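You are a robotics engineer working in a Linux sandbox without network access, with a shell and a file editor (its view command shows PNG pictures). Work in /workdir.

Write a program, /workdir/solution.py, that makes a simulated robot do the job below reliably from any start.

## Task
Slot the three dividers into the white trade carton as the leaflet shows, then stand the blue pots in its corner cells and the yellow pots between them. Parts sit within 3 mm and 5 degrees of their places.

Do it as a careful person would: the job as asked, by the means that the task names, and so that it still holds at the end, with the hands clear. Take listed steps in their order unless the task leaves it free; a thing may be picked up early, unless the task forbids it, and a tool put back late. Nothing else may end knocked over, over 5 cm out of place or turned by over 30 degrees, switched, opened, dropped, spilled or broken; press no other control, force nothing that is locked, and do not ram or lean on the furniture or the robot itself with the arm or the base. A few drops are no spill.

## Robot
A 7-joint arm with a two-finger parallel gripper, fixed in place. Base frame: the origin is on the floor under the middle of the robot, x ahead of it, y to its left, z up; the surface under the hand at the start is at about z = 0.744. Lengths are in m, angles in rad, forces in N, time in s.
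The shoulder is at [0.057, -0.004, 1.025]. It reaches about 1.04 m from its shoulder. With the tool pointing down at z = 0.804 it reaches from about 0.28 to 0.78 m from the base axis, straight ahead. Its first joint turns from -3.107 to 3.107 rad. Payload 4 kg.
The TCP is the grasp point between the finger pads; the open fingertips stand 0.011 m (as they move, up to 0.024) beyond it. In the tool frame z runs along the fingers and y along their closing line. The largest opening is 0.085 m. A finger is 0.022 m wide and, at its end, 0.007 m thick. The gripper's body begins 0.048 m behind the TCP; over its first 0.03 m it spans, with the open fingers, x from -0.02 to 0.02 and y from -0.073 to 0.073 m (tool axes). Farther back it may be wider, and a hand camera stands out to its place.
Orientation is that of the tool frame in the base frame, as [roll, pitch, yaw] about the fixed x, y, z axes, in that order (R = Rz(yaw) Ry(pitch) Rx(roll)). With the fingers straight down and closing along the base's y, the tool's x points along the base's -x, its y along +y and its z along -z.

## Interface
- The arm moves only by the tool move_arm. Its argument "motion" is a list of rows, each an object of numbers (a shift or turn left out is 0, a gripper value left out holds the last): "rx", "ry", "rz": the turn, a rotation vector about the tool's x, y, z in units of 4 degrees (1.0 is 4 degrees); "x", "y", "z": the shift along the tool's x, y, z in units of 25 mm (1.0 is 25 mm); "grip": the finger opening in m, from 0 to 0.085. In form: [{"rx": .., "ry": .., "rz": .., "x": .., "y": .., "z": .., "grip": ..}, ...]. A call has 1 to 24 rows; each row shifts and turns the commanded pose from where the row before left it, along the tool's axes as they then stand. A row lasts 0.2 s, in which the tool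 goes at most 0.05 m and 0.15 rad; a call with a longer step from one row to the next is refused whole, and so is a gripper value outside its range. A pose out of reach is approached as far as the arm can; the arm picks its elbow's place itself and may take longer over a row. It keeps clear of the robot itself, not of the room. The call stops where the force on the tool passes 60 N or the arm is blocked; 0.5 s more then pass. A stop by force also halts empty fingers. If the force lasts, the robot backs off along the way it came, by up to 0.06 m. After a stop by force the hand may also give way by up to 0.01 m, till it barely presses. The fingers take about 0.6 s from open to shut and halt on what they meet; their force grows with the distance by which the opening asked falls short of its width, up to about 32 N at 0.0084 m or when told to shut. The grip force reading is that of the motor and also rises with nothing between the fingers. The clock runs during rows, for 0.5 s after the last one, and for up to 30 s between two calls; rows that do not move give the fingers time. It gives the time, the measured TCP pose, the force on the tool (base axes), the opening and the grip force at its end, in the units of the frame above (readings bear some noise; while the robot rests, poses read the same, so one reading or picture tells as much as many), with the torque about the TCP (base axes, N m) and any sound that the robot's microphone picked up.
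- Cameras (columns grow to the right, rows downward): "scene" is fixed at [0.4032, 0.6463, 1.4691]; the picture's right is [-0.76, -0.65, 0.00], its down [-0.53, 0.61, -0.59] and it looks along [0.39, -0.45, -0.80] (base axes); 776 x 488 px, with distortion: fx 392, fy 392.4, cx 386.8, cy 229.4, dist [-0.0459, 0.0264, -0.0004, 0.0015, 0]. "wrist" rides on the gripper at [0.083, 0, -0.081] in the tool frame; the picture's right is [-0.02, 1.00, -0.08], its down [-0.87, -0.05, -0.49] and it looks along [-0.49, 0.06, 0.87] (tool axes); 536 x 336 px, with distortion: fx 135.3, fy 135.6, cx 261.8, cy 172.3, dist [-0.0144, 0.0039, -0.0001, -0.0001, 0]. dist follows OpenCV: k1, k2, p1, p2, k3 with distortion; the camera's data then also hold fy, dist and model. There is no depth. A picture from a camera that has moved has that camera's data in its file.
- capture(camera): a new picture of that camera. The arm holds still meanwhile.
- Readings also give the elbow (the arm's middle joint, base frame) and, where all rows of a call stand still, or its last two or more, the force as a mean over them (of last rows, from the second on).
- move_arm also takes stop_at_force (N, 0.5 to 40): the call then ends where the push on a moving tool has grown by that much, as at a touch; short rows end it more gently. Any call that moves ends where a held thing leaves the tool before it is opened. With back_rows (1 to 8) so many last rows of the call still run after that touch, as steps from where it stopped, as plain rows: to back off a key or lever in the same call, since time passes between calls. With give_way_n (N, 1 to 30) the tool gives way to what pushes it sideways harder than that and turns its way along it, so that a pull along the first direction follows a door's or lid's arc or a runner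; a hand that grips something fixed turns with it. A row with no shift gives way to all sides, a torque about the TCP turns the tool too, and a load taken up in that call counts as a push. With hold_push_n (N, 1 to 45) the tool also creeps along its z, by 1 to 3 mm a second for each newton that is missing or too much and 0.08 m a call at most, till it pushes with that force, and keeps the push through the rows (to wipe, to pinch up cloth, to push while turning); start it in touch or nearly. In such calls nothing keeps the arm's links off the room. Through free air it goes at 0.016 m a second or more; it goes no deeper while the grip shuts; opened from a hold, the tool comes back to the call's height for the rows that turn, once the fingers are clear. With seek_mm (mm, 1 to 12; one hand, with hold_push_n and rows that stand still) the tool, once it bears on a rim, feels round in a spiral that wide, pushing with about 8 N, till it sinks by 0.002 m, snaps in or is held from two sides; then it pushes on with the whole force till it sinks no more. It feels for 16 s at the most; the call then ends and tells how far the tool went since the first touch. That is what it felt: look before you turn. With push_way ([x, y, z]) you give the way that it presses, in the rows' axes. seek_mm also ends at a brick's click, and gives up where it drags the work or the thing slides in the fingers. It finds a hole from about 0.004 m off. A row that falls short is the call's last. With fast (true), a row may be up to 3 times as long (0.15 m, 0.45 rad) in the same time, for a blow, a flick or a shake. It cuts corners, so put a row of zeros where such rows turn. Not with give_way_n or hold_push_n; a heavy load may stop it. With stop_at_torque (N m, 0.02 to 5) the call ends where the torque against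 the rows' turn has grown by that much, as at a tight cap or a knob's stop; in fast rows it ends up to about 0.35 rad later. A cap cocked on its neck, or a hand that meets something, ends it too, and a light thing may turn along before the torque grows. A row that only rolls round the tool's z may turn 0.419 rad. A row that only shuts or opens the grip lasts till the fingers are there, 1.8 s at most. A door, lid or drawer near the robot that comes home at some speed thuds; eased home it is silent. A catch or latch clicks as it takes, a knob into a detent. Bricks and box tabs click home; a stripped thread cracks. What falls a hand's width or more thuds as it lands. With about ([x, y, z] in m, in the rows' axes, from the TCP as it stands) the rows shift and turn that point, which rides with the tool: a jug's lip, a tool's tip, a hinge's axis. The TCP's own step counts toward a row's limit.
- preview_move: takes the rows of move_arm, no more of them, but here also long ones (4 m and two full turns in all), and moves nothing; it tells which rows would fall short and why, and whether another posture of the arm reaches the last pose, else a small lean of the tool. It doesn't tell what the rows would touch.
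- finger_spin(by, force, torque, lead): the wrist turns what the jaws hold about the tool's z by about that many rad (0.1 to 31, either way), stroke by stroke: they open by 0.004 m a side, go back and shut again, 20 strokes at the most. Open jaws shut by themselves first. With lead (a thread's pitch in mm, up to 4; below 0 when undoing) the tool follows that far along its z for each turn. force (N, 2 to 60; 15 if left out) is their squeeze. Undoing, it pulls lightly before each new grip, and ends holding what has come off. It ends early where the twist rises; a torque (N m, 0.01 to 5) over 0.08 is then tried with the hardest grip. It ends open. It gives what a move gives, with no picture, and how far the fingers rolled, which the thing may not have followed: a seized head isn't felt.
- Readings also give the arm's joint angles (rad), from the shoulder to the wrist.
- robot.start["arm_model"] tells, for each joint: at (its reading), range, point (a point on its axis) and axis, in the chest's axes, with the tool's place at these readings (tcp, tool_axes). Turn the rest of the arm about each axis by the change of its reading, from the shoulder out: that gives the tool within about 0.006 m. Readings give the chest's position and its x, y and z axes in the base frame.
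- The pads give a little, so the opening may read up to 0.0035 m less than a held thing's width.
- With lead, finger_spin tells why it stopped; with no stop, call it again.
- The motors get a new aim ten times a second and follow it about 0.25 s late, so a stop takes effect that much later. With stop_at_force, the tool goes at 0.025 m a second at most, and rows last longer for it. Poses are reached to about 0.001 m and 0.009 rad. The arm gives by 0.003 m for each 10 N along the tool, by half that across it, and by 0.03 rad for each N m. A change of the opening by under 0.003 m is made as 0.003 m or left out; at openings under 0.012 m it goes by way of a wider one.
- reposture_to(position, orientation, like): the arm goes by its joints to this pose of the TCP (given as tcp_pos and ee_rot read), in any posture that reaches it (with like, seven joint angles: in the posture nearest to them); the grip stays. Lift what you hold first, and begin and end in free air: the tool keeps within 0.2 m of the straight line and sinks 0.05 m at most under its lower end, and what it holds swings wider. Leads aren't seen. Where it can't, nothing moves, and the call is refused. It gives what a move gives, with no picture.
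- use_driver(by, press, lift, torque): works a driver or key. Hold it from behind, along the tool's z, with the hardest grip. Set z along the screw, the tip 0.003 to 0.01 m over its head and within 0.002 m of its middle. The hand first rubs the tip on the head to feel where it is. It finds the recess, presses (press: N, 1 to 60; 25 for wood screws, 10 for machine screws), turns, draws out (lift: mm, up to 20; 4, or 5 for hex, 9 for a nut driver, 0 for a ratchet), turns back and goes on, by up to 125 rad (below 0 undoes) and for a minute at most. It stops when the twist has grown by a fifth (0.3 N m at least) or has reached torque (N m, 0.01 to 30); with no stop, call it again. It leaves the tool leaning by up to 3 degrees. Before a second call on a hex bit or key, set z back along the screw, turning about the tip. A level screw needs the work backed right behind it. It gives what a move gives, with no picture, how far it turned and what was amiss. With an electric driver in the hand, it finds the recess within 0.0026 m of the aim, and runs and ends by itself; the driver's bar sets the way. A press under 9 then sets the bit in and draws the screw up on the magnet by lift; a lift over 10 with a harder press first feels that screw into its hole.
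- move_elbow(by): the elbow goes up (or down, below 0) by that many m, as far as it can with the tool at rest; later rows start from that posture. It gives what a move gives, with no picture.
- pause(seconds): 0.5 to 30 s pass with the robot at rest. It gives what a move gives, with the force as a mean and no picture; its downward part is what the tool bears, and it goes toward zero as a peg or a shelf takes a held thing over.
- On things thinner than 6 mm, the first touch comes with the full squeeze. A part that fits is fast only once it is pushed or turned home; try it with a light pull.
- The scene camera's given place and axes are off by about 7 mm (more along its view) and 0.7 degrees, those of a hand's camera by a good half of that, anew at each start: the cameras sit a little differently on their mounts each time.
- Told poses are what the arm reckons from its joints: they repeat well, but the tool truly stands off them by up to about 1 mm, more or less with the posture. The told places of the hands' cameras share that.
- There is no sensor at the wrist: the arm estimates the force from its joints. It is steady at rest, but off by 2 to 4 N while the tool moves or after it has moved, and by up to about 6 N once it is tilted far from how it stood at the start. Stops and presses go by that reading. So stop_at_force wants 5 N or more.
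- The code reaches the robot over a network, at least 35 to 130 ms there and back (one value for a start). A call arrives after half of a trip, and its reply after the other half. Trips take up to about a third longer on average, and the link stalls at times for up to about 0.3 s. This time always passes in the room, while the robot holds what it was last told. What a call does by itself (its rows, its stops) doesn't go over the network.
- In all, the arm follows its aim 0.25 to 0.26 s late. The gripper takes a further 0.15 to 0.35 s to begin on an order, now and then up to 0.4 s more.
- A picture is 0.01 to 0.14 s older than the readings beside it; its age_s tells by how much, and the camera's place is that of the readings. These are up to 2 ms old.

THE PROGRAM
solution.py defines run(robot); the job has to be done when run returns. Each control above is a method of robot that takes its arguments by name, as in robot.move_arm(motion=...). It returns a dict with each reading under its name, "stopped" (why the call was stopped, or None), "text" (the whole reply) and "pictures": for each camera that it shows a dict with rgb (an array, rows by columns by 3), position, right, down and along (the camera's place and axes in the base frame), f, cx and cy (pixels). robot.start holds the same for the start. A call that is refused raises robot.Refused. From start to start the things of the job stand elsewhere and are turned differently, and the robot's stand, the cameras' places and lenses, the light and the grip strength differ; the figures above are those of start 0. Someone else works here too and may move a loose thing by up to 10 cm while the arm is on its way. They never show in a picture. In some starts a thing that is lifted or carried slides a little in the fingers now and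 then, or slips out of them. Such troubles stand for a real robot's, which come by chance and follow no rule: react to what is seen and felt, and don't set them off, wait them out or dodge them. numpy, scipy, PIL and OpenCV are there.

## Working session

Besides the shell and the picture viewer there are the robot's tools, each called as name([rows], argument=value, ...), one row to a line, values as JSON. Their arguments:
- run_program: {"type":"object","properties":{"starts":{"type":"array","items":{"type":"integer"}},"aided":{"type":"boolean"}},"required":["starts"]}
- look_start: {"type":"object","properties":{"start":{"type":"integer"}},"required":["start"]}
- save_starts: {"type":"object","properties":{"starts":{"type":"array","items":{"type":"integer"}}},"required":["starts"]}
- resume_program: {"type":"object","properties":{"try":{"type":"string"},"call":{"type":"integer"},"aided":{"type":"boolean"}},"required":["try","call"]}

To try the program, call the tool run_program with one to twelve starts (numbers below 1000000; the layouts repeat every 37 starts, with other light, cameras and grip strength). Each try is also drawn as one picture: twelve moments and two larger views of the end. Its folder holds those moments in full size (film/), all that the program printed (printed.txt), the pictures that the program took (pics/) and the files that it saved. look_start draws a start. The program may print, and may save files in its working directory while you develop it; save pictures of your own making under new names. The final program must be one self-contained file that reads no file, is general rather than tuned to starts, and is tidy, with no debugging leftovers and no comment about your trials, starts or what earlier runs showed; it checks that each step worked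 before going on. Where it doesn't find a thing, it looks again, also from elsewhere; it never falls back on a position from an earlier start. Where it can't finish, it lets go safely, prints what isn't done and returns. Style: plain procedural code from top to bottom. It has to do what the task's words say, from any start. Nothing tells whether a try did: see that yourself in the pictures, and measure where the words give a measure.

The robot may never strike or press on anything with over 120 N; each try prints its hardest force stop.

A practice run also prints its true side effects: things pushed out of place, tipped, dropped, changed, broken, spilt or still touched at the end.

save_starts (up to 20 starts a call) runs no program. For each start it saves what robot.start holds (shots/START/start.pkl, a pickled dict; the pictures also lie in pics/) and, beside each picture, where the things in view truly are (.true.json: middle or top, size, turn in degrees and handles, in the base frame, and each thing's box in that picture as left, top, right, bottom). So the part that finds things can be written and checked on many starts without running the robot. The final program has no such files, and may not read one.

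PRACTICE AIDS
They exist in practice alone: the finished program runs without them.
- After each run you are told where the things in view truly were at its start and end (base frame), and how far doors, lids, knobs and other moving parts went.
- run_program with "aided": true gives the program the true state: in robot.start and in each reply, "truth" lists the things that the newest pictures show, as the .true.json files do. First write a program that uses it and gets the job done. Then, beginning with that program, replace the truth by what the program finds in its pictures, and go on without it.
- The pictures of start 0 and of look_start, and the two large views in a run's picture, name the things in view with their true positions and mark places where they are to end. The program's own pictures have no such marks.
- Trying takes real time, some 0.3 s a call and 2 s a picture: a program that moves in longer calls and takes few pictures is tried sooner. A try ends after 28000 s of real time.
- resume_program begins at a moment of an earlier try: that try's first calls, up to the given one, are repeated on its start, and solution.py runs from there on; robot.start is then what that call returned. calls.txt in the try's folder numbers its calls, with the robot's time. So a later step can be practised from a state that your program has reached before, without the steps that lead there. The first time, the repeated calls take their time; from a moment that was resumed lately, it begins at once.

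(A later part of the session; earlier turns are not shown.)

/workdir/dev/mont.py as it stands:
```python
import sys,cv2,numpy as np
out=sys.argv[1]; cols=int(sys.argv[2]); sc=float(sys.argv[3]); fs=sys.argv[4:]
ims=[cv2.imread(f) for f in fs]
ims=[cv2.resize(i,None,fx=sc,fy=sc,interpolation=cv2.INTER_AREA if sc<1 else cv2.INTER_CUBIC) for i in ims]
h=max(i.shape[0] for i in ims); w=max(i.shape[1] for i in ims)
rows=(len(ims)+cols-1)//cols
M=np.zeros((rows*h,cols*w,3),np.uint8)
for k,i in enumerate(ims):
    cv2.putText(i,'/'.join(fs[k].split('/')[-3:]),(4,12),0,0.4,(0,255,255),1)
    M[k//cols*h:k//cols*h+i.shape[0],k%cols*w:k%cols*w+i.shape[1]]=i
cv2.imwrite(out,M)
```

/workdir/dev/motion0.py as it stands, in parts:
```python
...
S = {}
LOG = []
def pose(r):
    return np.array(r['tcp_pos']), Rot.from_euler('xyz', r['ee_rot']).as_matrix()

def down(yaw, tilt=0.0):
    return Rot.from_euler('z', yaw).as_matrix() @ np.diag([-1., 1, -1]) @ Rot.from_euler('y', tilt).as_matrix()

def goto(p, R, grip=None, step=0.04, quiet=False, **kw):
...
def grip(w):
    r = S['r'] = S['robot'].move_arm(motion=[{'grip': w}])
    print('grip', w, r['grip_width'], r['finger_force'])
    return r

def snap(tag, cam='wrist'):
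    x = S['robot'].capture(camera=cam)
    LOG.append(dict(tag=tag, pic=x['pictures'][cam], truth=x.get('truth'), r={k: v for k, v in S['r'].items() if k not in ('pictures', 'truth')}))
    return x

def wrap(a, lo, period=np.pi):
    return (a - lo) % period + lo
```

```bash
cd /workdir; cat runs/005_start28/printed.txt | cut -c1-200 | grep -v "^\[{" | head -62; ls runs/005_start28; python3 dev/mont.py dev/m1.png 3 1.2 $(ls runs/005_start28/pics/*wrist.png | sed -n 2,13p)
```

```text
goto [0.592 0.012 0.948] err [0.7 0.1 0.1] [-0.09  0.4  -0.13] [-0.6, 1.4, -1.3] [-0.483, 0.846, -1.061, 1.299, 0.721, 1.403, 2.883] 1.6 []
goto [0.592 0.012 0.868] err [0.4 0.2 0.8] [-0.03 -0.11 -0.02] [1.1, 2.2, -0.8] [-0.482, 0.925, -0.998, 1.429, 0.796, 1.218, 2.813] 2.7 []
goto [0.6016 0.0148 0.793 ] err [-0.01  0.44  0.1 ] [-0.09  0.   -0.02] [0.1, 0.5, -0.2] [-0.447, 1.044, -0.934, 1.457, 0.894, 1.098, 2.756] 6.3 []
goto [0.6201 0.0409 0.793 ] err [-0.13  0.53  0.5 ] [-0.09  0.   -0.02] [1.2, 2.6, 0.1] [-0.374, 1.07, -0.925, 1.375, 0.883, 1.133, 2.749] 8.3 []
goto [0.592 0.012 0.948] err [-0.4 -0.4  0.6] [-0.09  0.   -0.02] [0.4, 0.1, 0.3] [-0.494, 0.843, -1.072, 1.312, 0.728, 1.393, 2.873] 9.9 []
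goto [0.7038 0.1853 0.948 ] err [-0.08 -0.87  0.5 ] [0.26 0.   0.02] [0.0, 0.8, 1.1] [0.119, 1.093, -0.806, 0.511, 0.703, 1.676, 2.347] 12.4 []
goto [0.7038 0.1853 0.788 ] err [-0.18 -0.17  0.8 ] [ 0.32 -0.   -0.09] [0.1, 0.8, 1.2] [0.044, 1.227, -0.789, 0.806, 0.763, 1.326, 2.229] 20.2 []
goto [0.7038 0.1853 0.948 ] err [ 0.42 -0.07  2.2 ] [-0.09 -0.11 -0.09] [0.5, 0.7, -0.2] [0.119, 1.087, -0.796, 0.513, 0.689, 1.669, 2.351] 21.6 []
goto [0.68  0.193 0.904] err [-0.2  0.2 -0.7] [0.09 0.11 0.32] [0.7, 0.4, -1.4] [0.108, 1.009, -0.586, 0.801, 0.49, 1.435, 0.73] 24.6 []
goto [0.68  0.193 0.844] err [ 0.8 -0.4 -0. ] [0.09 0.11 0.09] [0.8, 1.6, -0.1] [0.089, 1.065, -0.593, 0.89, 0.529, 1.309, 0.698] 25.5 []
goto [0.68  0.193 0.808] err [-0.1 -0.7 -0.1] [0.09 0.11 0.09] [0.9, 1.6, -0.1] [0.087, 1.101, -0.578, 0.934, 0.539, 1.234, 0.684] 27.6 []
grip 0.0 0.0027 19.6
goto [0.68  0.193 0.834] err [0.2 0.7 0.7] [0.09 0.11 0.09] [0.5, 0.2, -1.5] [0.093, 1.073, -0.583, 0.902, 0.525, 1.288, 0.696] 30.1 []
goto [0.68  0.193 0.914] err [0.6 0.2 0.6] [0.09 0.11 0.09] [0.3, -0.7, -1.0] [0.113, 1.004, -0.59, 0.773, 0.489, 1.466, 0.74] 31.2 []
goto [0.592 0.012 0.913] err [-0.7  0.  -0.3] [-0.21 -0.11  0.21] [0.7, 0.7, -0.9] [-0.517, 0.915, -1.122, 1.374, 0.819, 1.347, 2.801] 35.1 []
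goto [0.592 0.012 0.863] err [-0.2  0.3 -0.9] [-0.09 -0.11 -0.13] [-1.4, 1.6, -0.5] [-0.513, 0.981, -1.091, 1.44, 0.887, 1.257, 2.756] 36.0 []
goto [0.592 0.012 0.833] err [-0.4  0.5 -0.3] [-0.09  0.   -0.13] [-1.0, 1.5, -0.6] [-0.504, 1.018, -1.059, 1.468, 0.918, 1.201, 2.733] 37.9 []
["stopped in row 1: the force on the tool changed by as much as was asked; the commanded pose now lies on the row's line, as far along as the tool got"]
goto [0.592 0.012 0.799] err [0.8 0.4 5.2] [-0.09  0.   -0.13] [-0.8, 1.8, 0.9] [-0.494, 1.056, -1.026, 1.485, 0.951, 1.15, 2.714] 40.2 []
grip 0.02 0.02 0.1
goto [0.592 0.012 0.863] err [-1.1 -0.1 -0.9] [-0.09  0.   -0.13] [1.3, 1.1, 0.1] [-0.51, 0.974, -1.077, 1.44, 0.873, 1.248, 2.765] 43.1 []
goto [0.592 0.012 0.913] err [-1.  -0.6 -0.3] [-0.09 -0.11 -0.13] [-0.2, -0.6, -2.8] [-0.515, 0.911, -1.115, 1.375, 0.813, 1.344, 2.812] 44.2 []
goto [0.644 0.204 0.904] err [ 0.  -1.1 -0.5] [-0.03 -0.23  0.32] [-1.6, 0.7, -1.0] [0.103, 0.925, -0.579, 0.988, 0.468, 1.346, 0.66] 48.7 []
goto [0.644 0.204 0.844] err [ 0.4 -0.9 -0.3] [-0.03 -0.23  0.32] [0.5, 0.9, -0.8] [0.101, 0.983, -0.553, 1.068, 0.489, 1.213, 0.635] 49.7 []
goto [0.644 0.204 0.808] err [-0.3 -1.2 -0.9] [-0.03 -0.23  0.38] [-0.2, -1.7, -0.3] [0.103, 1.023, -0.534, 1.107, 0.503, 1.136, 0.62] 51.8 []
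grip 0.0 0.0027 18.9
goto [0.644 0.204 0.834] err [-0.1 -1.3 -0.4] [ 0.02 -0.23  0.38] [0.7, 0.3, -1.3] [0.103, 0.991, -0.543, 1.082, 0.487, 1.189, 0.634] 54.5 []
goto [0.644 0.204 0.914] err [-0.8 -0.6 -0.6] [-0.03 -0.17  0.32] [-0.6, 0.0, -0.5] [0.101, 0.918, -0.592, 0.97, 0.469, 1.372, 0.66] 55.6 []
goto [0.6154 0.0187 0.913 ] err [-1.64 -0.82 -0.6 ] [ 0.21 -0.29  0.29] [-0.1, -0.3, -0.3] [-0.337, 0.81, -0.742, 1.281, 0.546, 1.255, 1.429] 57.6 []
goto [0.6154 0.0187 0.863 ] err [-1.04 -0.72 -1.1 ] [ 0.21 -0.23  0.29] [-0.2, 1.4, 0.7] [-0.339, 0.874, -0.731, 1.346, 0.602, 1.148, 1.384] 58.6 []
goto [0.6154 0.0187 0.833 ] err [-1.54 -0.92 -1.6 ] [ 0.21 -0.23  0.4 ] [1.0, 1.7, 0.9] [-0.332, 0.911, -0.709, 1.377, 0.625, 1.084, 1.365] 60.5 []
["stopped in row 1: the force on the tool changed by as much as was asked; the commanded pose now lies on the row's line, as far along as the tool got"]
goto [0.6154 0.0187 0.799 ] err [-0.64 -1.62 24.6 ] [ 0.21 -0.23  0.4 ] [-0.9, 2.1, 1.0] [-0.33, 0.922, -0.7, 1.382, 0.63, 1.068, 1.363] 61.9 []
grip 0.02 0.02 0.1
goto [0.6154 0.0187 0.863 ] err [-1.04  0.28 -0.2 ] [-0.21  0.29 -0.11] [0.9, 0.0, -2.3] [-0.344, 0.869, -0.731, 1.351, 0.59, 1.138, 1.4] 64.0 []
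goto [0.6154 0.0187 0.913 ] err [-0.54  0.28 -0.3 ] [-0.21  0.29 -0.11] [0.7, 0.1, -1.0] [-0.347, 0.815, -0.756, 1.281, 0.546, 1.25, 1.436] 65.0 []
goto [0.609 0.216 0.904] err [-1.6  0.6  1.4] [-0.09  0.23 -0.19] [1.5, 1.8, 0.8] [0.103, 0.85, -0.59, 1.145, 0.452, 1.265, 0.6] 67.0 []
goto [0.609 0.216 0.844] err [-0.9  1.1  0.1] [-0.09  0.23 -0.31] [-1.5, 1.8, -2.2] [0.108, 0.916, -0.557, 1.22, 0.48, 1.131, 0.574] 67.9 []
goto [0.609 0.216 0.808] err [-1.3  0.6  0.1] [-0.09  0.23 -0.31] [0.3, 2.3, -1.0] [0.115, 0.96, -0.536, 1.253, 0.499, 1.056, 0.559] 70.0 []
grip 0.0 0.0027 20.4
goto [0.609 0.216 0.834] err [-1.1  0.4  0.8] [-0.09  0.23 -0.31] [0.6, 0.4, -0.9] [0.11, 0.925, -0.548, 1.232, 0.482, 1.108, 0.572] 72.9 []
goto [0.609 0.216 0.914] err [-1.1  0.9  0.1] [-0.09  0.23 -0.31] [-0.9, 1.0, -1.2] [0.113, 0.84, -0.571, 1.127, 0.431, 1.286, 0.614] 74.7 []
goto [0.5686 0.0053 0.913 ] err [-1.16  0.02 -0.8 ] [-0.21  0.4   0.  ] [0.0, 1.2, -1.1] [-0.443, 0.728, -0.794, 1.475, 0.536, 1.162, 1.415] 76.5 []
goto [0.5686 0.0053 0.863 ] err [-0.36  0.92 -1.5 ] [-0.09  0.29  0.12] [-0.3, 0.6, -0.1] [-0.421, 0.789, -0.747, 1.539, 0.585, 1.047, 1.372] 77.5 []
goto [0.5686 0.0053 0.833 ] err [-0.46  0.32 -1.2 ] [-0.2   0.29 -0.4 ] [-0.2, 1.1, -0.3] [-0.408, 0.829, -0.719, 1.569, 0.616, 0.979, 1.356] 80.1 []
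["stopped in row 1: the force on the tool changed by as much as was asked; the commanded pose now lies on the row's line, as far along as the tool got"]
goto [0.5686 0.0053 0.799 ] err [ 0.04  0.82 24.6 ] [-0.2   0.29 -0.4 ] [-1.2, 1.5, 0.7] [-0.403, 0.841, -0.709, 1.574, 0.625, 0.963, 1.349] 81.5 []
grip 0.02 0.02 0.0
goto [0.5686 0.0053 0.863 ] err [-0.46 -0.68  0.  ] [-0.21 -0.23  0.06] [-0.2, 0.4, -0.5] [-0.415, 0.78, -0.737, 1.541, 0.583, 1.044, 1.372] 83.7 []
goto [0.5686 0.0053 0.913 ] err [-0.56  0.32  0.6 ] [-0.21 -0.23  0.06] [1.6, 1.3, -1.1] [-0.428, 0.717, -0.771, 1.475, 0.527, 1.159, 1.417] 84.9 []
goto [ 0.553 -0.142  0.924] err [-0.7  0.3 -0.2] [-0.02 -0.    0.09] [0.6, -0.4, -0.7] [-0.749, 0.742, -0.852, 1.436, 0.572, 1.22, 1.89] 86.3 []
goto [ 0.553 -0.142  0.864] err [-0.5  0.5 -0.8] [ 0.21 -0.17  0.2 ] [2.5, 1.0, -1.2] [-0.723, 0.813, -0.794, 1.517, 0.632, 1.084, 1.836] 87.2 []
goto [ 0.553 -0.142  0.829] err [-0.5  0.3 -0.4] [ 0.21 -0.17  0.2 ] [2.5, 1.1, -0.5] [-0.709, 0.857, -0.759, 1.553, 0.67, 1.007, 1.806] 89.3 []
grip 0.0 0.04 24.9
goto [ 0.553 -0.142  0.924] err [-0.5  0.8 -0.3] [ 0.21 -0.17  0.2 ] [0.7, 0.5, -0.2] [-0.737, 0.737, -0.831, 1.436, 0.562, 1.216, 1.892] 92.7 []
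goto [0.5853 0.0354 0.928 ] err [-0.78 -0.54 -0.3 ] [-0.09 -0.    0.2 ] [-0.9, 0.6, -0.1] [-0.422, 0.805, -0.949, 1.375, 0.654, 1.29, 2.077] 95.1 []
["stopped in row 3: the force on the tool changed by as much as was asked; the commanded pose now lies on the row's line, as far along as the tool got"]
goto [0.5853 0.0354 0.824 ] err [-0.58 -0.34  4.6 ] [-0.02 -0.    0.2 ] [0.7, 1.7, -0.4] [-0.4, 0.927, -0.873, 1.497, 0.764, 1.082, 1.988] 100.2 []
grip 0.047 0.0467 0.1
goto [0.5853 0.0354 0.888 ] err [ 0.32  0.26 -0.9 ] [-0.02 -0.    0.2 ] [1.1, 0.5, -2.9] [-0.414, 0.852, -0.918, 1.429, 0.695, 1.203, 2.042] 103.2 []
goto [0.5853 0.0354 0.928 ] err [ 0.12  0.06 -0.2 ] [-0.09 -0.    0.2 ] [1.3, 0.8, -0.7] [-0.419, 0.803, -0.944, 1.372, 0.653, 1.29, 2.077] 104.2 []
goto [ 0.43  -0.272  0.924] err [0.9 1.2 0.2] [ 0.21 -0.   -0.09] [-0.1, 1.5, -0.4] [-1.182, 0.648, -0.895, 1.628, 0.548, 1.138, 2.208] 107.4 []
calls.txt
film
film.png
log.pkl
pics
printed.txt
solution.py
```

View /workdir/dev/m1.png

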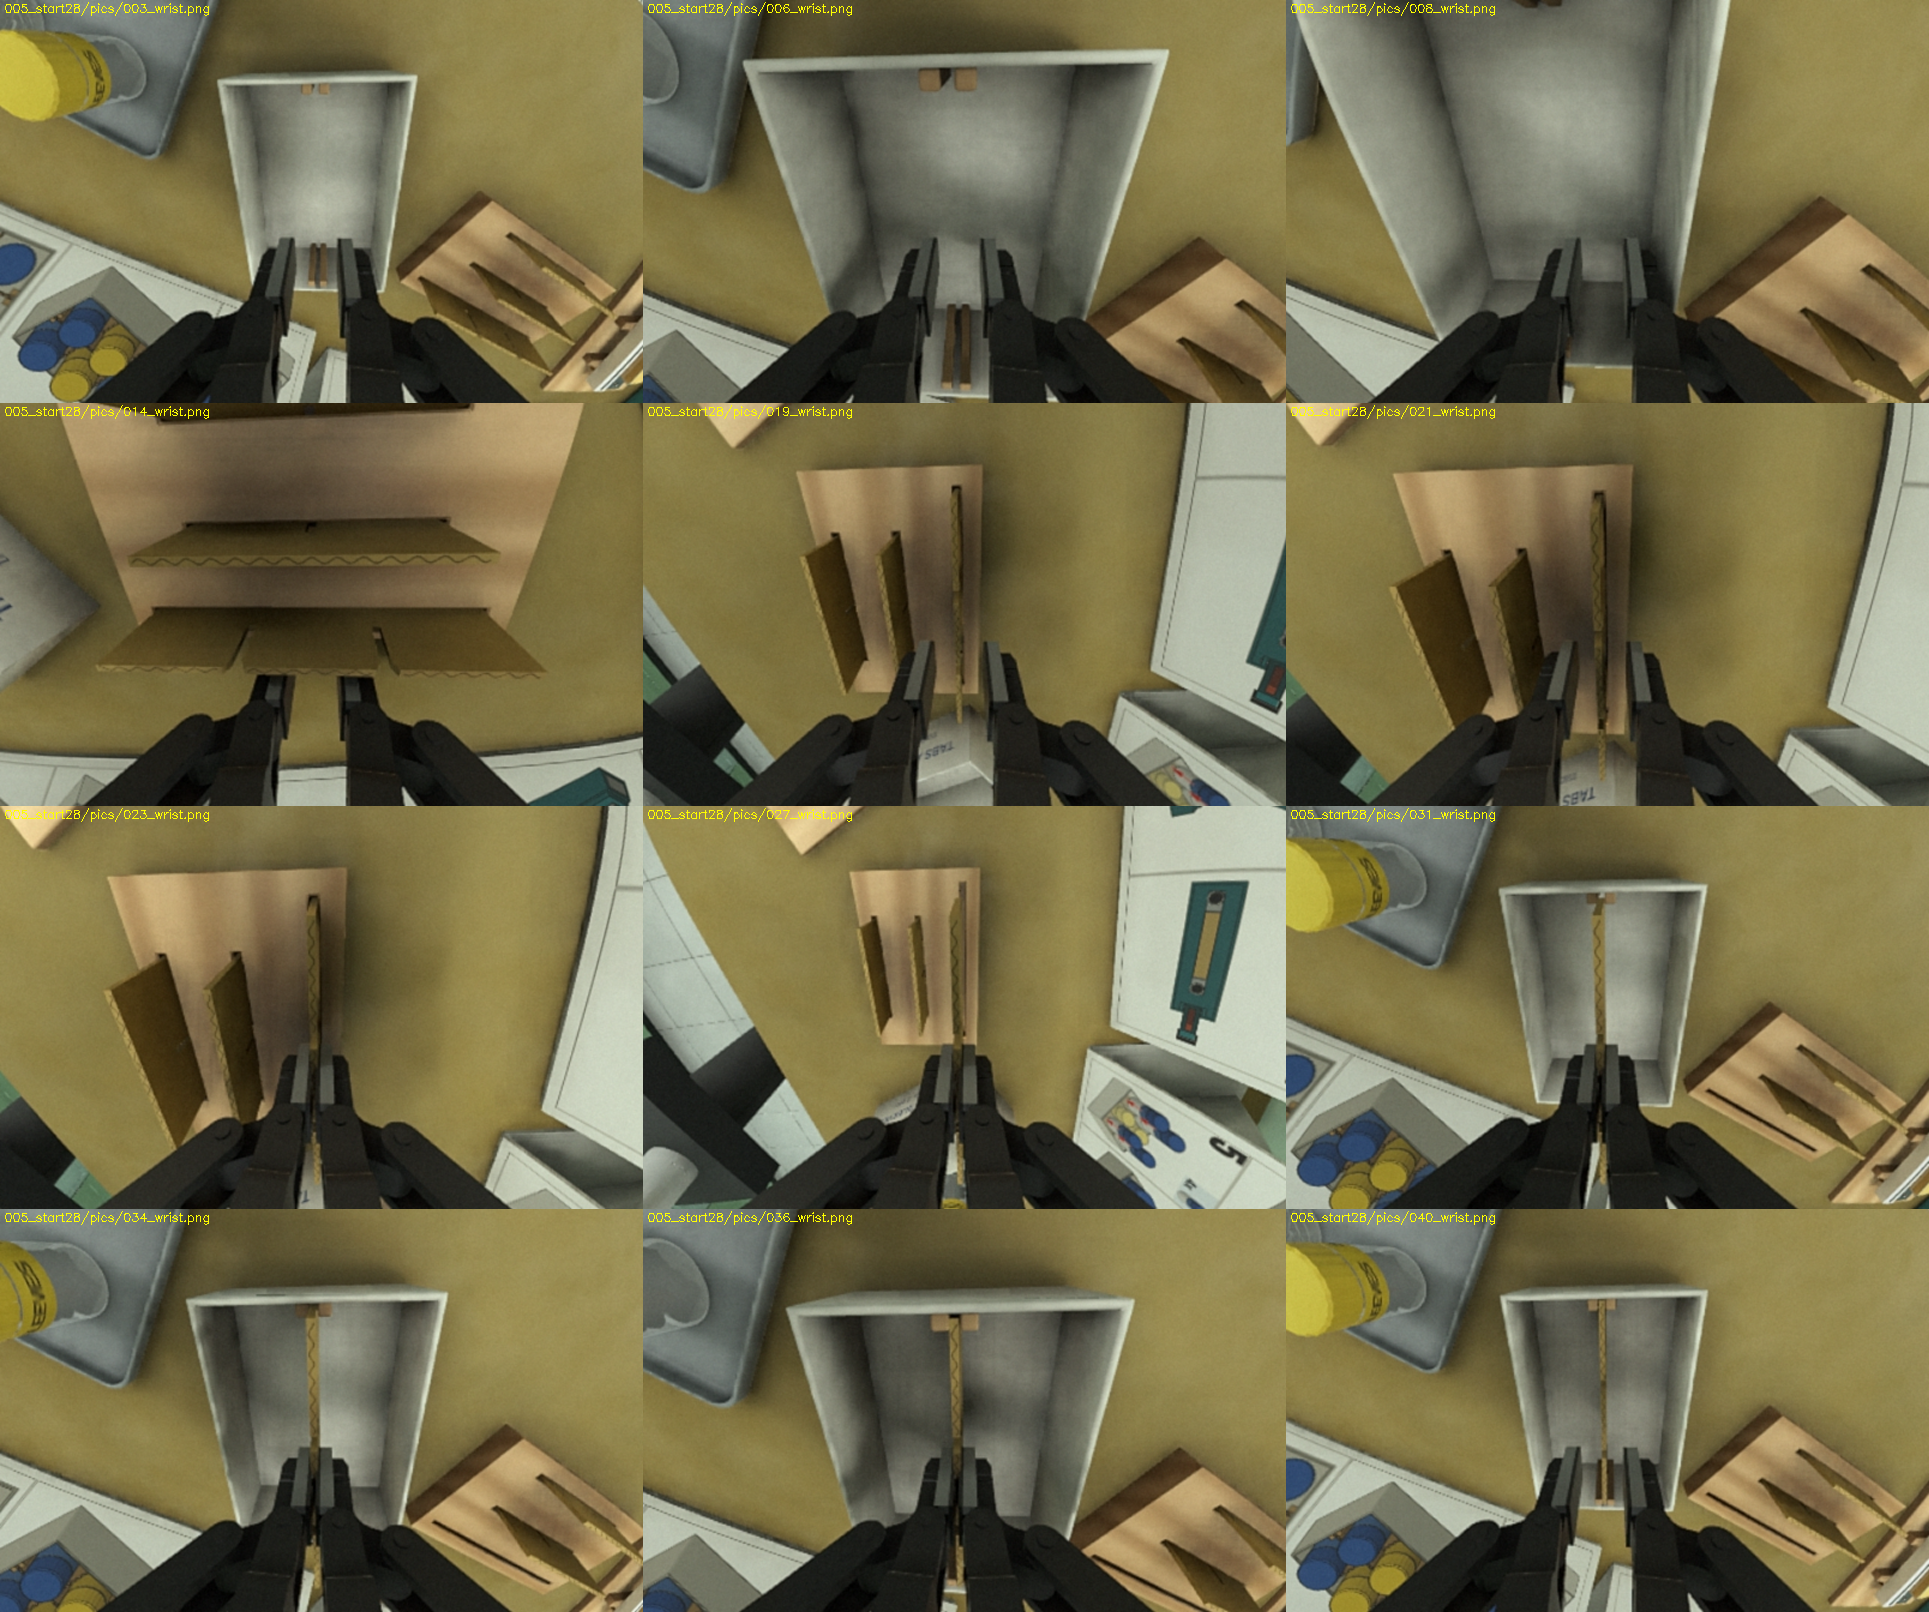

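View /workdir/runs/005_start28/film.png

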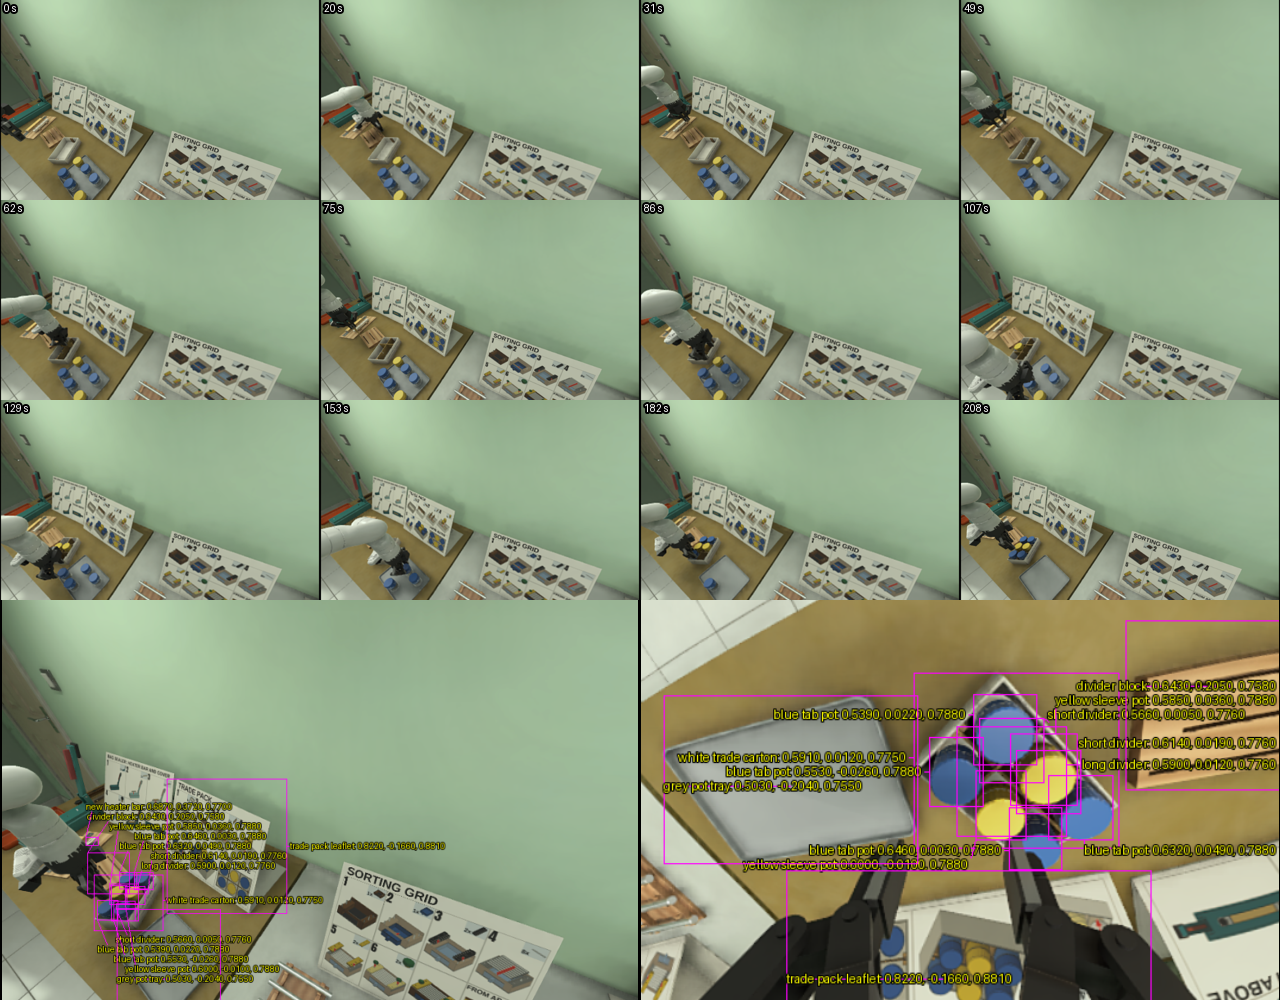

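```bash
cd /workdir; python3 - <<'E'
import cv2,numpy as np
P='/workdir/runs/005_start28/pics/'
def c(f,x0,y0,x1,y1,s):
    i=cv2.imread(P+f)[y0:y1,x0:x1].astype(float)
    i=np.clip((i/255)**0.7*255,0,255).astype(np.uint8)
    return cv2.resize(i,None,fx=s,fy=s,interpolation=cv2.INTER_CUBIC)
a=c('006_wrist.png',215,35,295,95,8); b=c('006_wrist.png',222,276,302,336,8)
d=c('014_wrist.png',60,80,380,240,4)
cv2.imwrite('dev/c.png',np.vstack([np.hstack([a,b]),d]))
E
python3 dev/mont.py dev/m1.png 3 1.0 $(ls runs/005_start28/pics/*wrist.png | sed -n '18p;20p;21p;30p;31p;32p;33p;63p;64p')
```

```text
(no output)
```

View /workdir/dev/c.png

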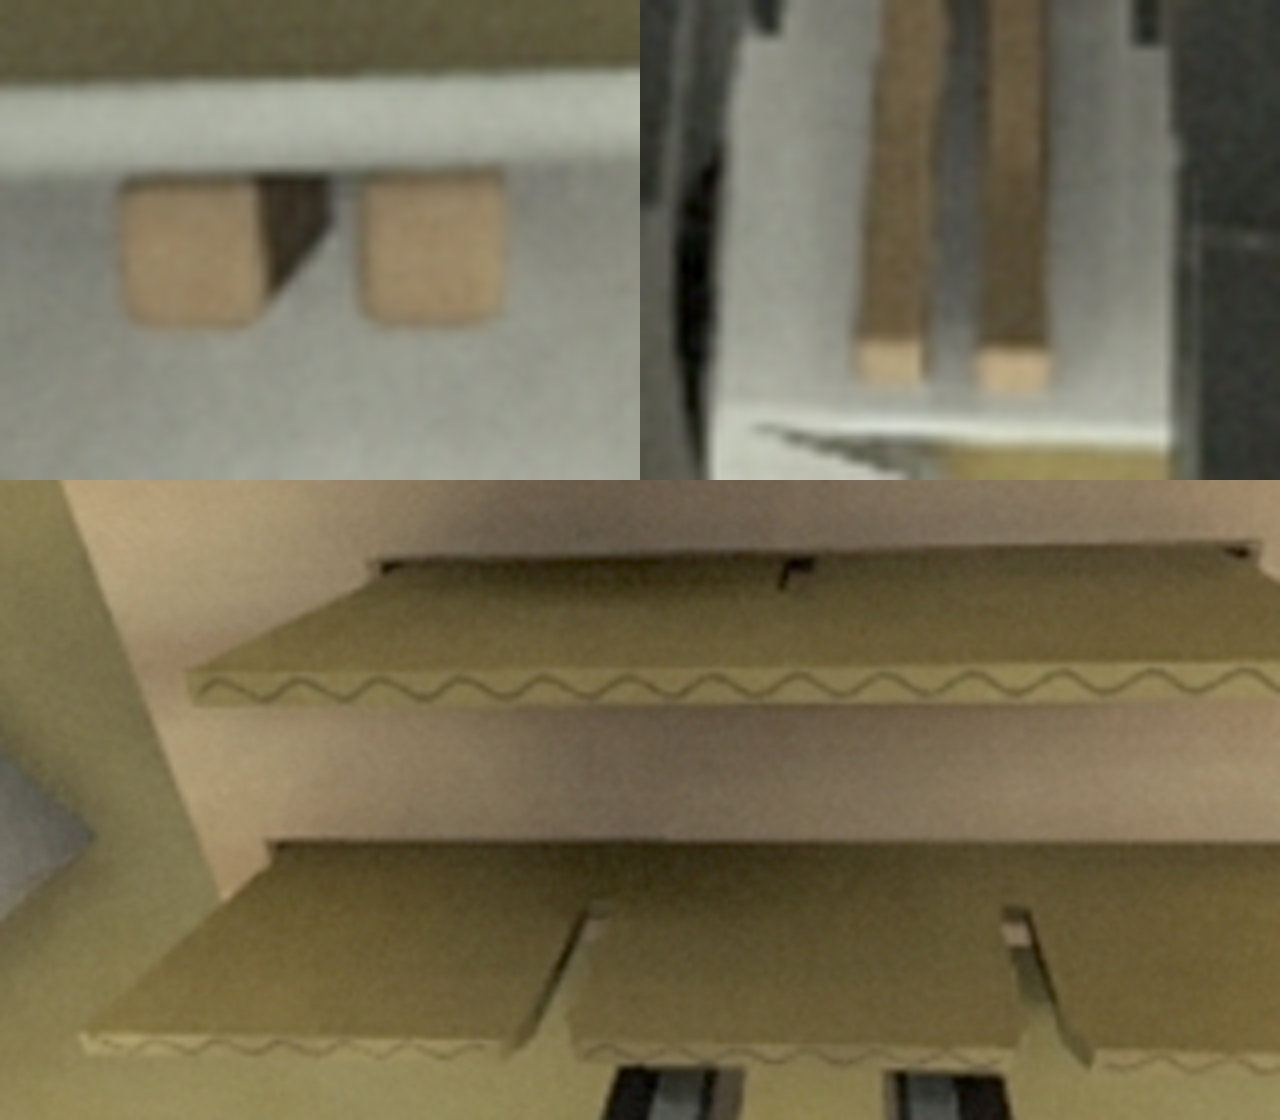

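View /workdir/dev/m1.png

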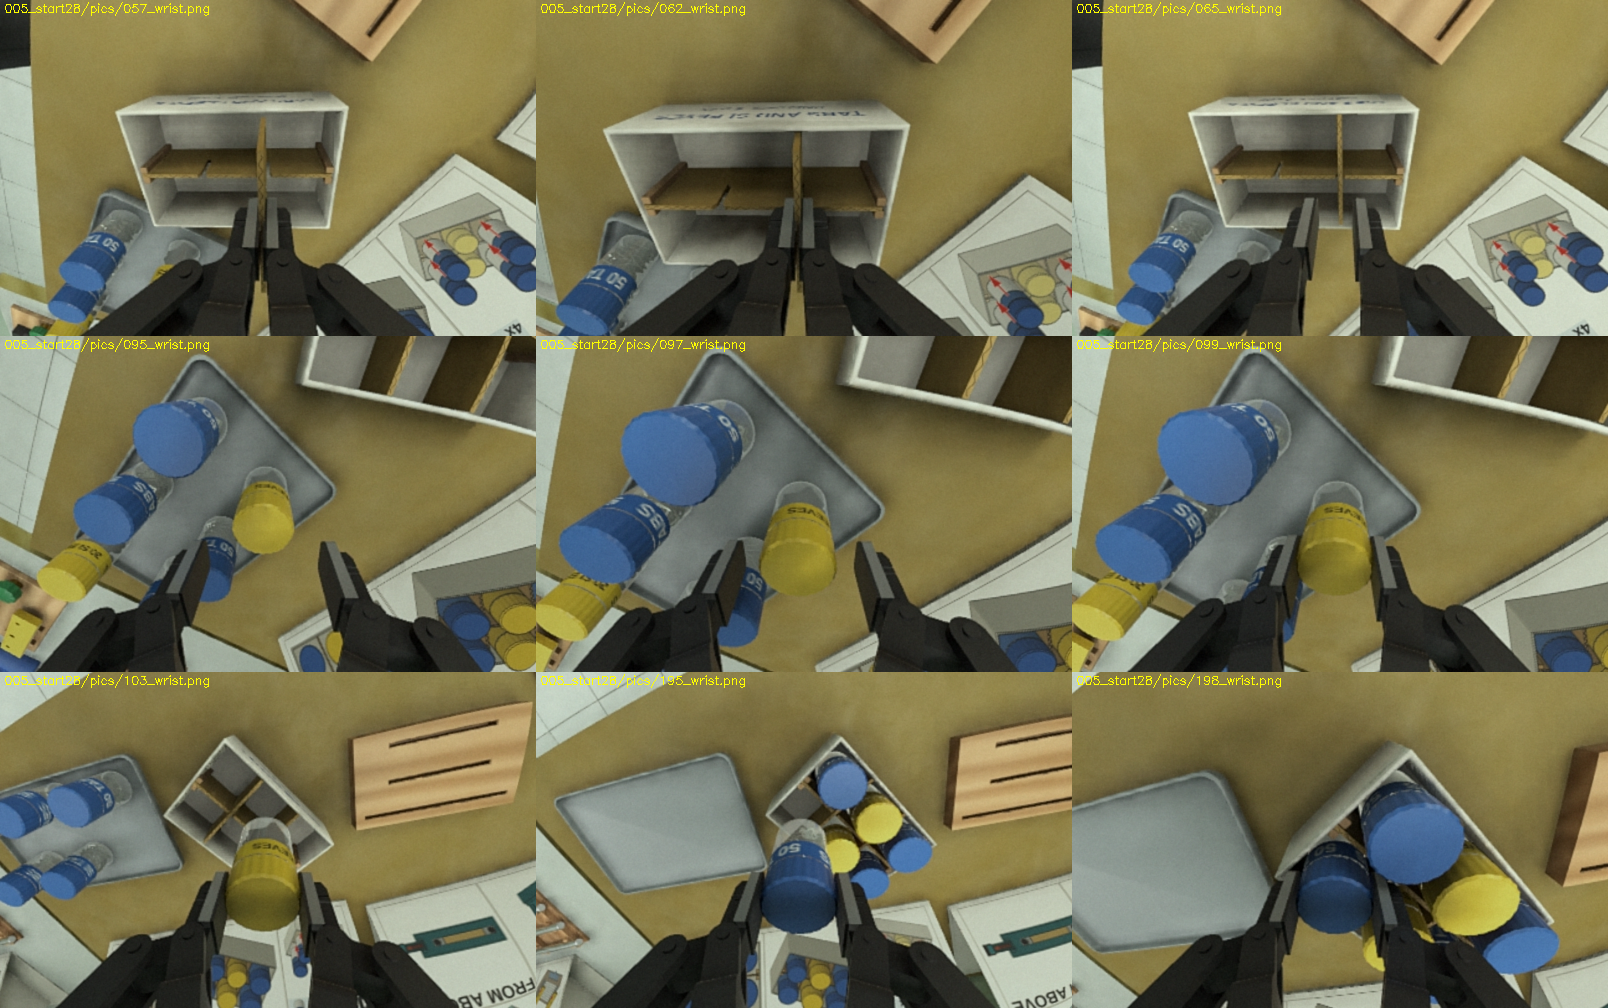

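```bash
cd /workdir; cat dev/motion0.py > solution.py; cat >> solution.py <<'E'

def run(robot):
    try: job(robot)
    finally: pickle.dump(LOG, open('log.pkl', 'wb'))

def show(x, tag):
    print(tag, [(t['name'][:6], t['centre'], t['yaw'], t['tilt']) for t in x.get('truth', []) if 'long divider' in t['name'] or 'carton' in t['name']], x.get('wrist_torque'))

def job(robot):
    r = robot.start
    S.update(robot=robot, r=r, cmd=pose(r))
    T = {t['name']: t for t in r['truth']}
    c = T['white trade carton']; L = T['long divider']
    lo = np.radians(-100)
    up = np.array([0, 0, 1.])
    sc = r['pictures']['scene']
    shorts = [t for t in r['truth'] if t['name'] == 'short divider']
    goto([0.45, 0.3, 0.92], down(0))
    for t in (shorts[1], L):
        P = np.array(t['centre']); P[2] = t['foot_top_z'][1]
        R = down(wrap(np.radians(t['yaw']), lo))
        goto(P + up * 0.1, R, 0.022)
        goto(P + up * 0.04, R)
        goto(P + up * 0.004, R, stop_at_force=8)
        grip(0.0)
        goto(P + up * 0.03, R, step=0.01)
        goto(P + up * 0.11, R)
        V = sc['position'] + sc['along'] * 0.2 - sc['down'] * 0.06
        goto([V[0], V[1], 0.95], down(0))
        goto(V, down(0)); snap('show', 'scene')
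        goto(V, down(0) @ Rot.from_euler('x', 0.5).as_matrix()); snap('show', 'scene')
        goto(V, down(-1.5)); snap('show', 'scene')
        goto([V[0], V[1], 0.95], down(0))
        if t is not L:
            goto(P + up * 0.11, R); goto(P + up * 0.03, R); goto(P + up * 0.004, R, stop_at_force=6); grip(0.022); goto(P + up * 0.1, R)
    for du, dv, dyaw in [(0, 0, 0), (0, 1, 0), (0, -1, 0), (0, 2, 0), (0, -2, 0), (1.5, 0, 0), (-1.5, 0, 0), (3, 0, 0), (0, 0, 1.5), (0, 3, 0), (0, 1.5, 1.2)]:
        C = np.array(c['centre']); C[2] = c['foot_top_z'][0]
        cy = wrap(np.radians(c['yaw']), lo)
        u = np.array([np.cos(cy), np.sin(cy), 0]); v = np.cross(up, u)
        R = down(cy + np.radians(dyaw))
        Q = C + u * du / 1000 + v * dv / 1000 + up * (0.004 + t['size'][2] + 0.004)
        print('=== offset', du, dv, dyaw)
        goto(Q + up * 0.08, R, quiet=True)
        x = goto(Q + up * 0.056, R); show(x, 'reply')
        x = goto(Q + up * 0.036, R, stop_at_force=5, step=0.002); show(x, 'reply'); x = snap('half'); show(x, 'in')
        goto(Q + up * 0.08, R, quiet=True, step=0.01)
        x = snap('out'); show(x, 'out')
        c = [t for t in x['truth'] if 'carton' in t['name']][0]
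E
```

```text
(no output)
```

run_program(starts=[8], aided=true)

```text
start 8: the program ran to its end; ended at 107 s after 100 calls; force stops 0; side effects: tc long is still touched; picture: runs/006_start8/film.png
truly, at the start (base frame, m): white trade carton middle [0.513, 0.284, 0.761], turned -94.0 degrees; long divider middle [0.472, 0.496, 0.766], turned 104.0 degrees; short divider middle [0.434, 0.487, 0.766], turned 104.0 degrees; short divider middle [0.397, 0.478, 0.766], turned 104.0 degrees; blue tab pot middle [0.482, 0.036, 0.775], turned 100.0 degrees; blue tab pot middle [0.568, 0.001, 0.775], turned -44.0 degrees; blue tab pot middle [0.608, -0.067, 0.775], turned 104.0 degrees; blue tab pot middle [0.491, -0.041, 0.775], turned -180.0 degrees; yellow sleeve pot middle [0.546, 0.062, 0.775], turned 72.0 degrees; yellow sleeve pot middle [0.506, -0.095, 0.775], turned -37.0 degrees; divider block middle [0.434, 0.487, 0.742], turned -76.0 degrees; new heater bar middle [0.379, 0.623, 0.753], turned -71.0 degrees
truly, at the end (base frame, m): white trade carton middle [0.513, 0.284, 0.761], turned -95.0 degrees; long divider middle [0.515, 0.284, 0.843], turned 86.0 degrees; short divider middle [0.434, 0.487, 0.766], turned 104.0 degrees; short divider middle [0.396, 0.476, 0.766], turned 104.0 degrees; blue tab pot middle [0.482, 0.036, 0.775], turned 100.0 degrees; blue tab pot middle [0.568, 0.001, 0.775], turned -44.0 degrees; blue tab pot middle [0.608, -0.067, 0.775], turned 104.0 degrees; blue tab pot middle [0.491, -0.041, 0.775], turned -180.0 degrees; yellow sleeve pot middle [0.546, 0.062, 0.775], turned 72.0 degrees; yellow sleeve pot middle [0.506, -0.095, 0.775], turned -37.0 degrees; divider block middle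 [0.434, 0.487, 0.742], turned -76.0 degrees; trade pack leaflet middle [0.789, 0.162, 0.865], turned -80.0 degrees; grey pot tray middle [0.537, -0.017, 0.74], turned -74.0 degrees; new heater bar middle [0.379, 0.623, 0.753], turned -71.0 degrees; bag sealer leaflet middle [0.698, 0.63, 0.865], turned -76.0 degrees; spares board middle [0.369, 0.651, 0.741], turned -71.0 degrees
e ', [0.513, 0.284, 0.761], -95.0, 0), ('long d', [0.513, 0.285, 0.819], 86.0, 4)] [-0.32, 0.18, -0.01]
["stopped in row 5: the force on the tool changed by as much as was asked; the commanded pose now lies on the row's line, as far along as the tool got"]
goto [0.513 0.284 0.827] err [ 0.5  0.4 15.8] [ 0.02  0.11 -0.02] [1.0, 0.6, 1.7] [0.798, 0.754, 0.417, 1.482, -0.344, 0.977, 1.222] 96.7 []
reply [('white ', [0.513, 0.284, 0.761], -95.0, 0), ('long d', [0.514, 0.286, 0.814], 86.0, 2)] [-0.16, 0.32, -0.08]
in [('white ', [0.513, 0.284, 0.761], -95.0, 0), ('long d', [0.514, 0.286, 0.815], 86.0, 2)] None
out [('white ', [0.513, 0.284, 0.761], -95.0, 0), ('long d', [0.513, 0.284, 0.844], 86.0, 2)] None
=== offset 0 3 0
goto [0.516  0.2837 0.847 ] err [-0.99 -0.44  0.7 ] [0.03 0.11 0.03] [1.3, 1.3, 1.8] [0.791, 0.747, 0.412, 1.475, -0.335, 0.988, 1.192] 99.6 []
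reply [('white ', [0.513, 0.284, 0.761], -95.0, 0), ('long d', [0.515, 0.285, 0.819], 85.0, 2)] [-0.08, 0.31, -0.06]
["stopped in row 6: the force on the tool changed by as much as was asked; the commanded pose now lies on the row's line, as far along as the tool got"]
goto [0.516  0.2837 0.827 ] err [ 0.11 -0.24 14.9 ] [0.03 0.11 0.03] [1.2, 1.7, 1.6] [0.789, 0.757, 0.407, 1.475, -0.335, 0.977, 1.192] 101.4 []
reply [('white ', [0.513, 0.284, 0.761], -95.0, 0), ('long d', [0.516, 0.285, 0.813], 85.0, 1)] [-0.13, 0.11, -0.03]
in [('white ', [0.513, 0.284, 0.761], -95.0, 0), ('long d', [0.516, 0.285, 0.813], 85.0, 1)] None
out [('white ', [0.513, 0.284, 0.761], -95.0, 0), ('long d', [0.516, 0.285, 0.842], 85.0, 1)] None
=== offset 0 1.5 1.2
goto [0.5145 0.2839 0.847 ] err [-0.19 -0.67  0.3 ] [-0.03  0.11 -0.2 ] [0.7, -0.7, 1.6] [0.78, 0.744, 0.389, 1.477, -0.318, 0.983, 1.201] 104.3 []
reply [('white ', [0.513, 0.284, 0.761], -95.0, 0), ('long d', [0.515, 0.285, 0.819], 86.0, 1)] [-0.19, 0.17, -0.01]
["stopped in row 6: the force on the tool changed by as much as was asked; the commanded pose now lies on the row's line, as far along as the tool got"]
goto [0.5145 0.2839 0.827 ] err [-0.29 -0.07 14.4 ] [-0.03  0.11 -0.2 ] [0.8, -0.7, 2.5] [0.778, 0.752, 0.384, 1.48, -0.318, 0.97, 1.201] 106.1 []
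reply [('white ', [0.513, 0.284, 0.761], -95.0, 0), ('long d', [0.514, 0.285, 0.813], 86.0, 1)] [-0.3, 0.32, 0.13]
in [('white ', [0.513, 0.284, 0.761], -95.0, 0), ('long d', [0.514, 0.285, 0.813], 86.0, 1)] None
out [('white ', [0.513, 0.284, 0.761], -95.0, 0), ('long d', [0.515, 0.284, 0.843], 86.0, 1)] None
```

```bash
cd /workdir; cat runs/006_start8/printed.txt | cut -c1-130 | sed -n '/=== offset 0 0 0/,$p' | grep -v -e '^\["stopped' -e '^out' -e '^reply' | head -36;  python3 dev/mont.py dev/m1.png 3 0.8 $(ls runs/006_start8/pics/*scene.png | sed -n '2,7p')
```

```text
=== offset 0 0 0
goto [0.513 0.284 0.847] err [1.3 2.1 0.1] [-0.32  0.23 -0.  ] [0.3, 0.8, 1.1] [0.862, 0.766, 0.529, 1.482, -0.428, 1.004, 1.274] 
goto [0.513 0.284 0.827] err [ 0.4  1.8 14.1] [-0.32  0.29 -0.11] [0.1, 0.3, 1.9] [0.859, 0.771, 0.52, 1.491, -0.431, 0.988, 1.278
in [('white ', [0.514, 0.284, 0.761], -94.0, 0), ('long d', [0.514, 0.288, 0.812], 86.0, 2)] None
=== offset 0 1 0
goto [0.515  0.2839 0.847 ] err [ 0.6   0.07 -0.  ] [ 0.21  0.11 -0.  ] [0.9, -0.5, 0.2] [0.843, 0.766, 0.508, 1.471, -0.414, 1.01
goto [0.515  0.2839 0.827 ] err [ 0.    0.97 14.4 ] [ 0.09  0.11 -0.12] [1.9, 0.9, 1.1] [0.843, 0.773, 0.503, 1.478, -0.414, 0.998
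in [('white ', [0.514, 0.284, 0.761], -94.0, 0), ('long d', [0.515, 0.286, 0.812], 86.0, 1)] None
=== offset 0 -1 0
goto [0.513  0.2841 0.847 ] err [ 0.8  -1.07  0.7 ] [ 0.02 -0.17  0.4 ] [-0.6, -0.7, 1.1] [0.841, 0.761, 0.496, 1.477, -0.394, 1.0
goto [0.513  0.2841 0.827 ] err [-0.1  -1.37  0.5 ] [ 0.09 -0.17  0.4 ] [0.9, -0.3, 2.2] [0.833, 0.787, 0.478, 1.497, -0.407, 0.96
in [('white ', [0.513, 0.284, 0.761], -94.0, 0), ('long d', [0.513, 0.284, 0.799], 86.0, 1)] None
=== offset 0 2 0
goto [0.516  0.2839 0.847 ] err [ 0.4  -1.46  0.5 ] [-0.03 -0.23  0.4 ] [0.4, 0.0, 0.1] [0.836, 0.764, 0.494, 1.47, -0.394, 1.011,
goto [0.516  0.2839 0.827 ] err [ 0.6  -1.06 14.4 ] [ 0.09 -0.23  0.4 ] [1.1, -0.2, 1.4] [0.833, 0.773, 0.487, 1.471, -0.396, 0.99
in [('white ', [0.514, 0.284, 0.761], -94.0, 0), ('long d', [0.517, 0.284, 0.813], 86.0, 0)] None
=== offset 0 -2 0
goto [0.512  0.2841 0.847 ] err [-0.1  -0.24  0.1 ] [ 0.03 -0.11 -0.12] [1.2, -0.1, 1.6] [0.833, 0.754, 0.473, 1.482, -0.379, 0.99
goto [0.512  0.2841 0.827 ] err [ 0.1  -0.14 11.5 ] [-0.03  0.17 -0.17] [1.1, 0.7, 1.8] [0.824, 0.764, 0.461, 1.492, -0.386, 0.974
in [('white ', [0.514, 0.285, 0.761], -95.0, 0), ('long d', [0.512, 0.286, 0.81], 86.0, 2)] None
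=== offset 1.5 0 0
goto [0.5129 0.2835 0.847 ] err [-0.07  0.09 -0.1 ] [-0.02  0.17 -0.2 ] [0.4, -0.1, 0.0] [0.82, 0.752, 0.456, 1.484, -0.37, 0.991,
goto [0.5129 0.2835 0.827 ] err [-0.37 -0.21 -0.2 ] [ 0.02  0.11 -0.08] [1.7, 1.0, 0.6] [0.81, 0.778, 0.44, 1.501, -0.38, 0.946, 1
in [('white ', [0.513, 0.285, 0.761], -95.0, 0), ('long d', [0.513, 0.285, 0.798], 85.0, 2)] None
=== offset -1.5 0 0
goto [0.5131 0.2865 0.847 ] err [0.17 0.31 0.3 ] [ 0.03  0.11 -0.08] [0.1, -0.5, -0.4] [0.829, 0.757, 0.468, 1.475, -0.379, 0.998,
goto [0.5131 0.2865 0.827 ] err [ 0.17  1.01 11.4 ] [ 0.03  0.11 -0.08] [0.4, -0.2, -0.5] [0.826, 0.77, 0.459, 1.48, -0.382, 0.981
in [('white ', [0.513, 0.285, 0.761], -95.0, 0), ('long d', [0.514, 0.289, 0.81], 85.0, 3)] None
=== offset 3 0 0
goto [0.5127 0.282  0.847 ] err [-0.04 -0.51  0.5 ] [-0.09 -0.4   0.32] [2.6, 0.4, 1.5] [0.82, 0.75, 0.456, 1.484, -0.358, 0.993, 
goto [0.5127 0.282  0.827 ] err [-0.24 -0.41  8.3 ] [-0.09 -0.4   0.32] [1.5, 0.9, 1.6] [0.815, 0.768, 0.445, 1.494, -0.363, 0.963
in [('white ', [0.513, 0.284, 0.761], -95.0, 0), ('long d', [0.513, 0.283, 0.807], 85.0, 3)] None
=== offset 0 0 1.5
goto [0.513 0.284 0.847] err [ 0.  -0.7  0.7] [ 0.02  0.17 -0.02] [0.9, 0.8, 1.1] [0.799, 0.745, 0.422, 1.482, -0.342, 0.986, 1.22
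goto [0.513 0.284 0.827] err [ 0.5  0.4 15.8] [ 0.02  0.11 -0.02] [1.0, 0.6, 1.7] [0.798, 0.754, 0.417, 1.482, -0.344, 0.977, 1.22
in [('white ', [0.513, 0.284, 0.761], -95.0, 0), ('long d', [0.514, 0.286, 0.815], 86.0, 2)] None
```

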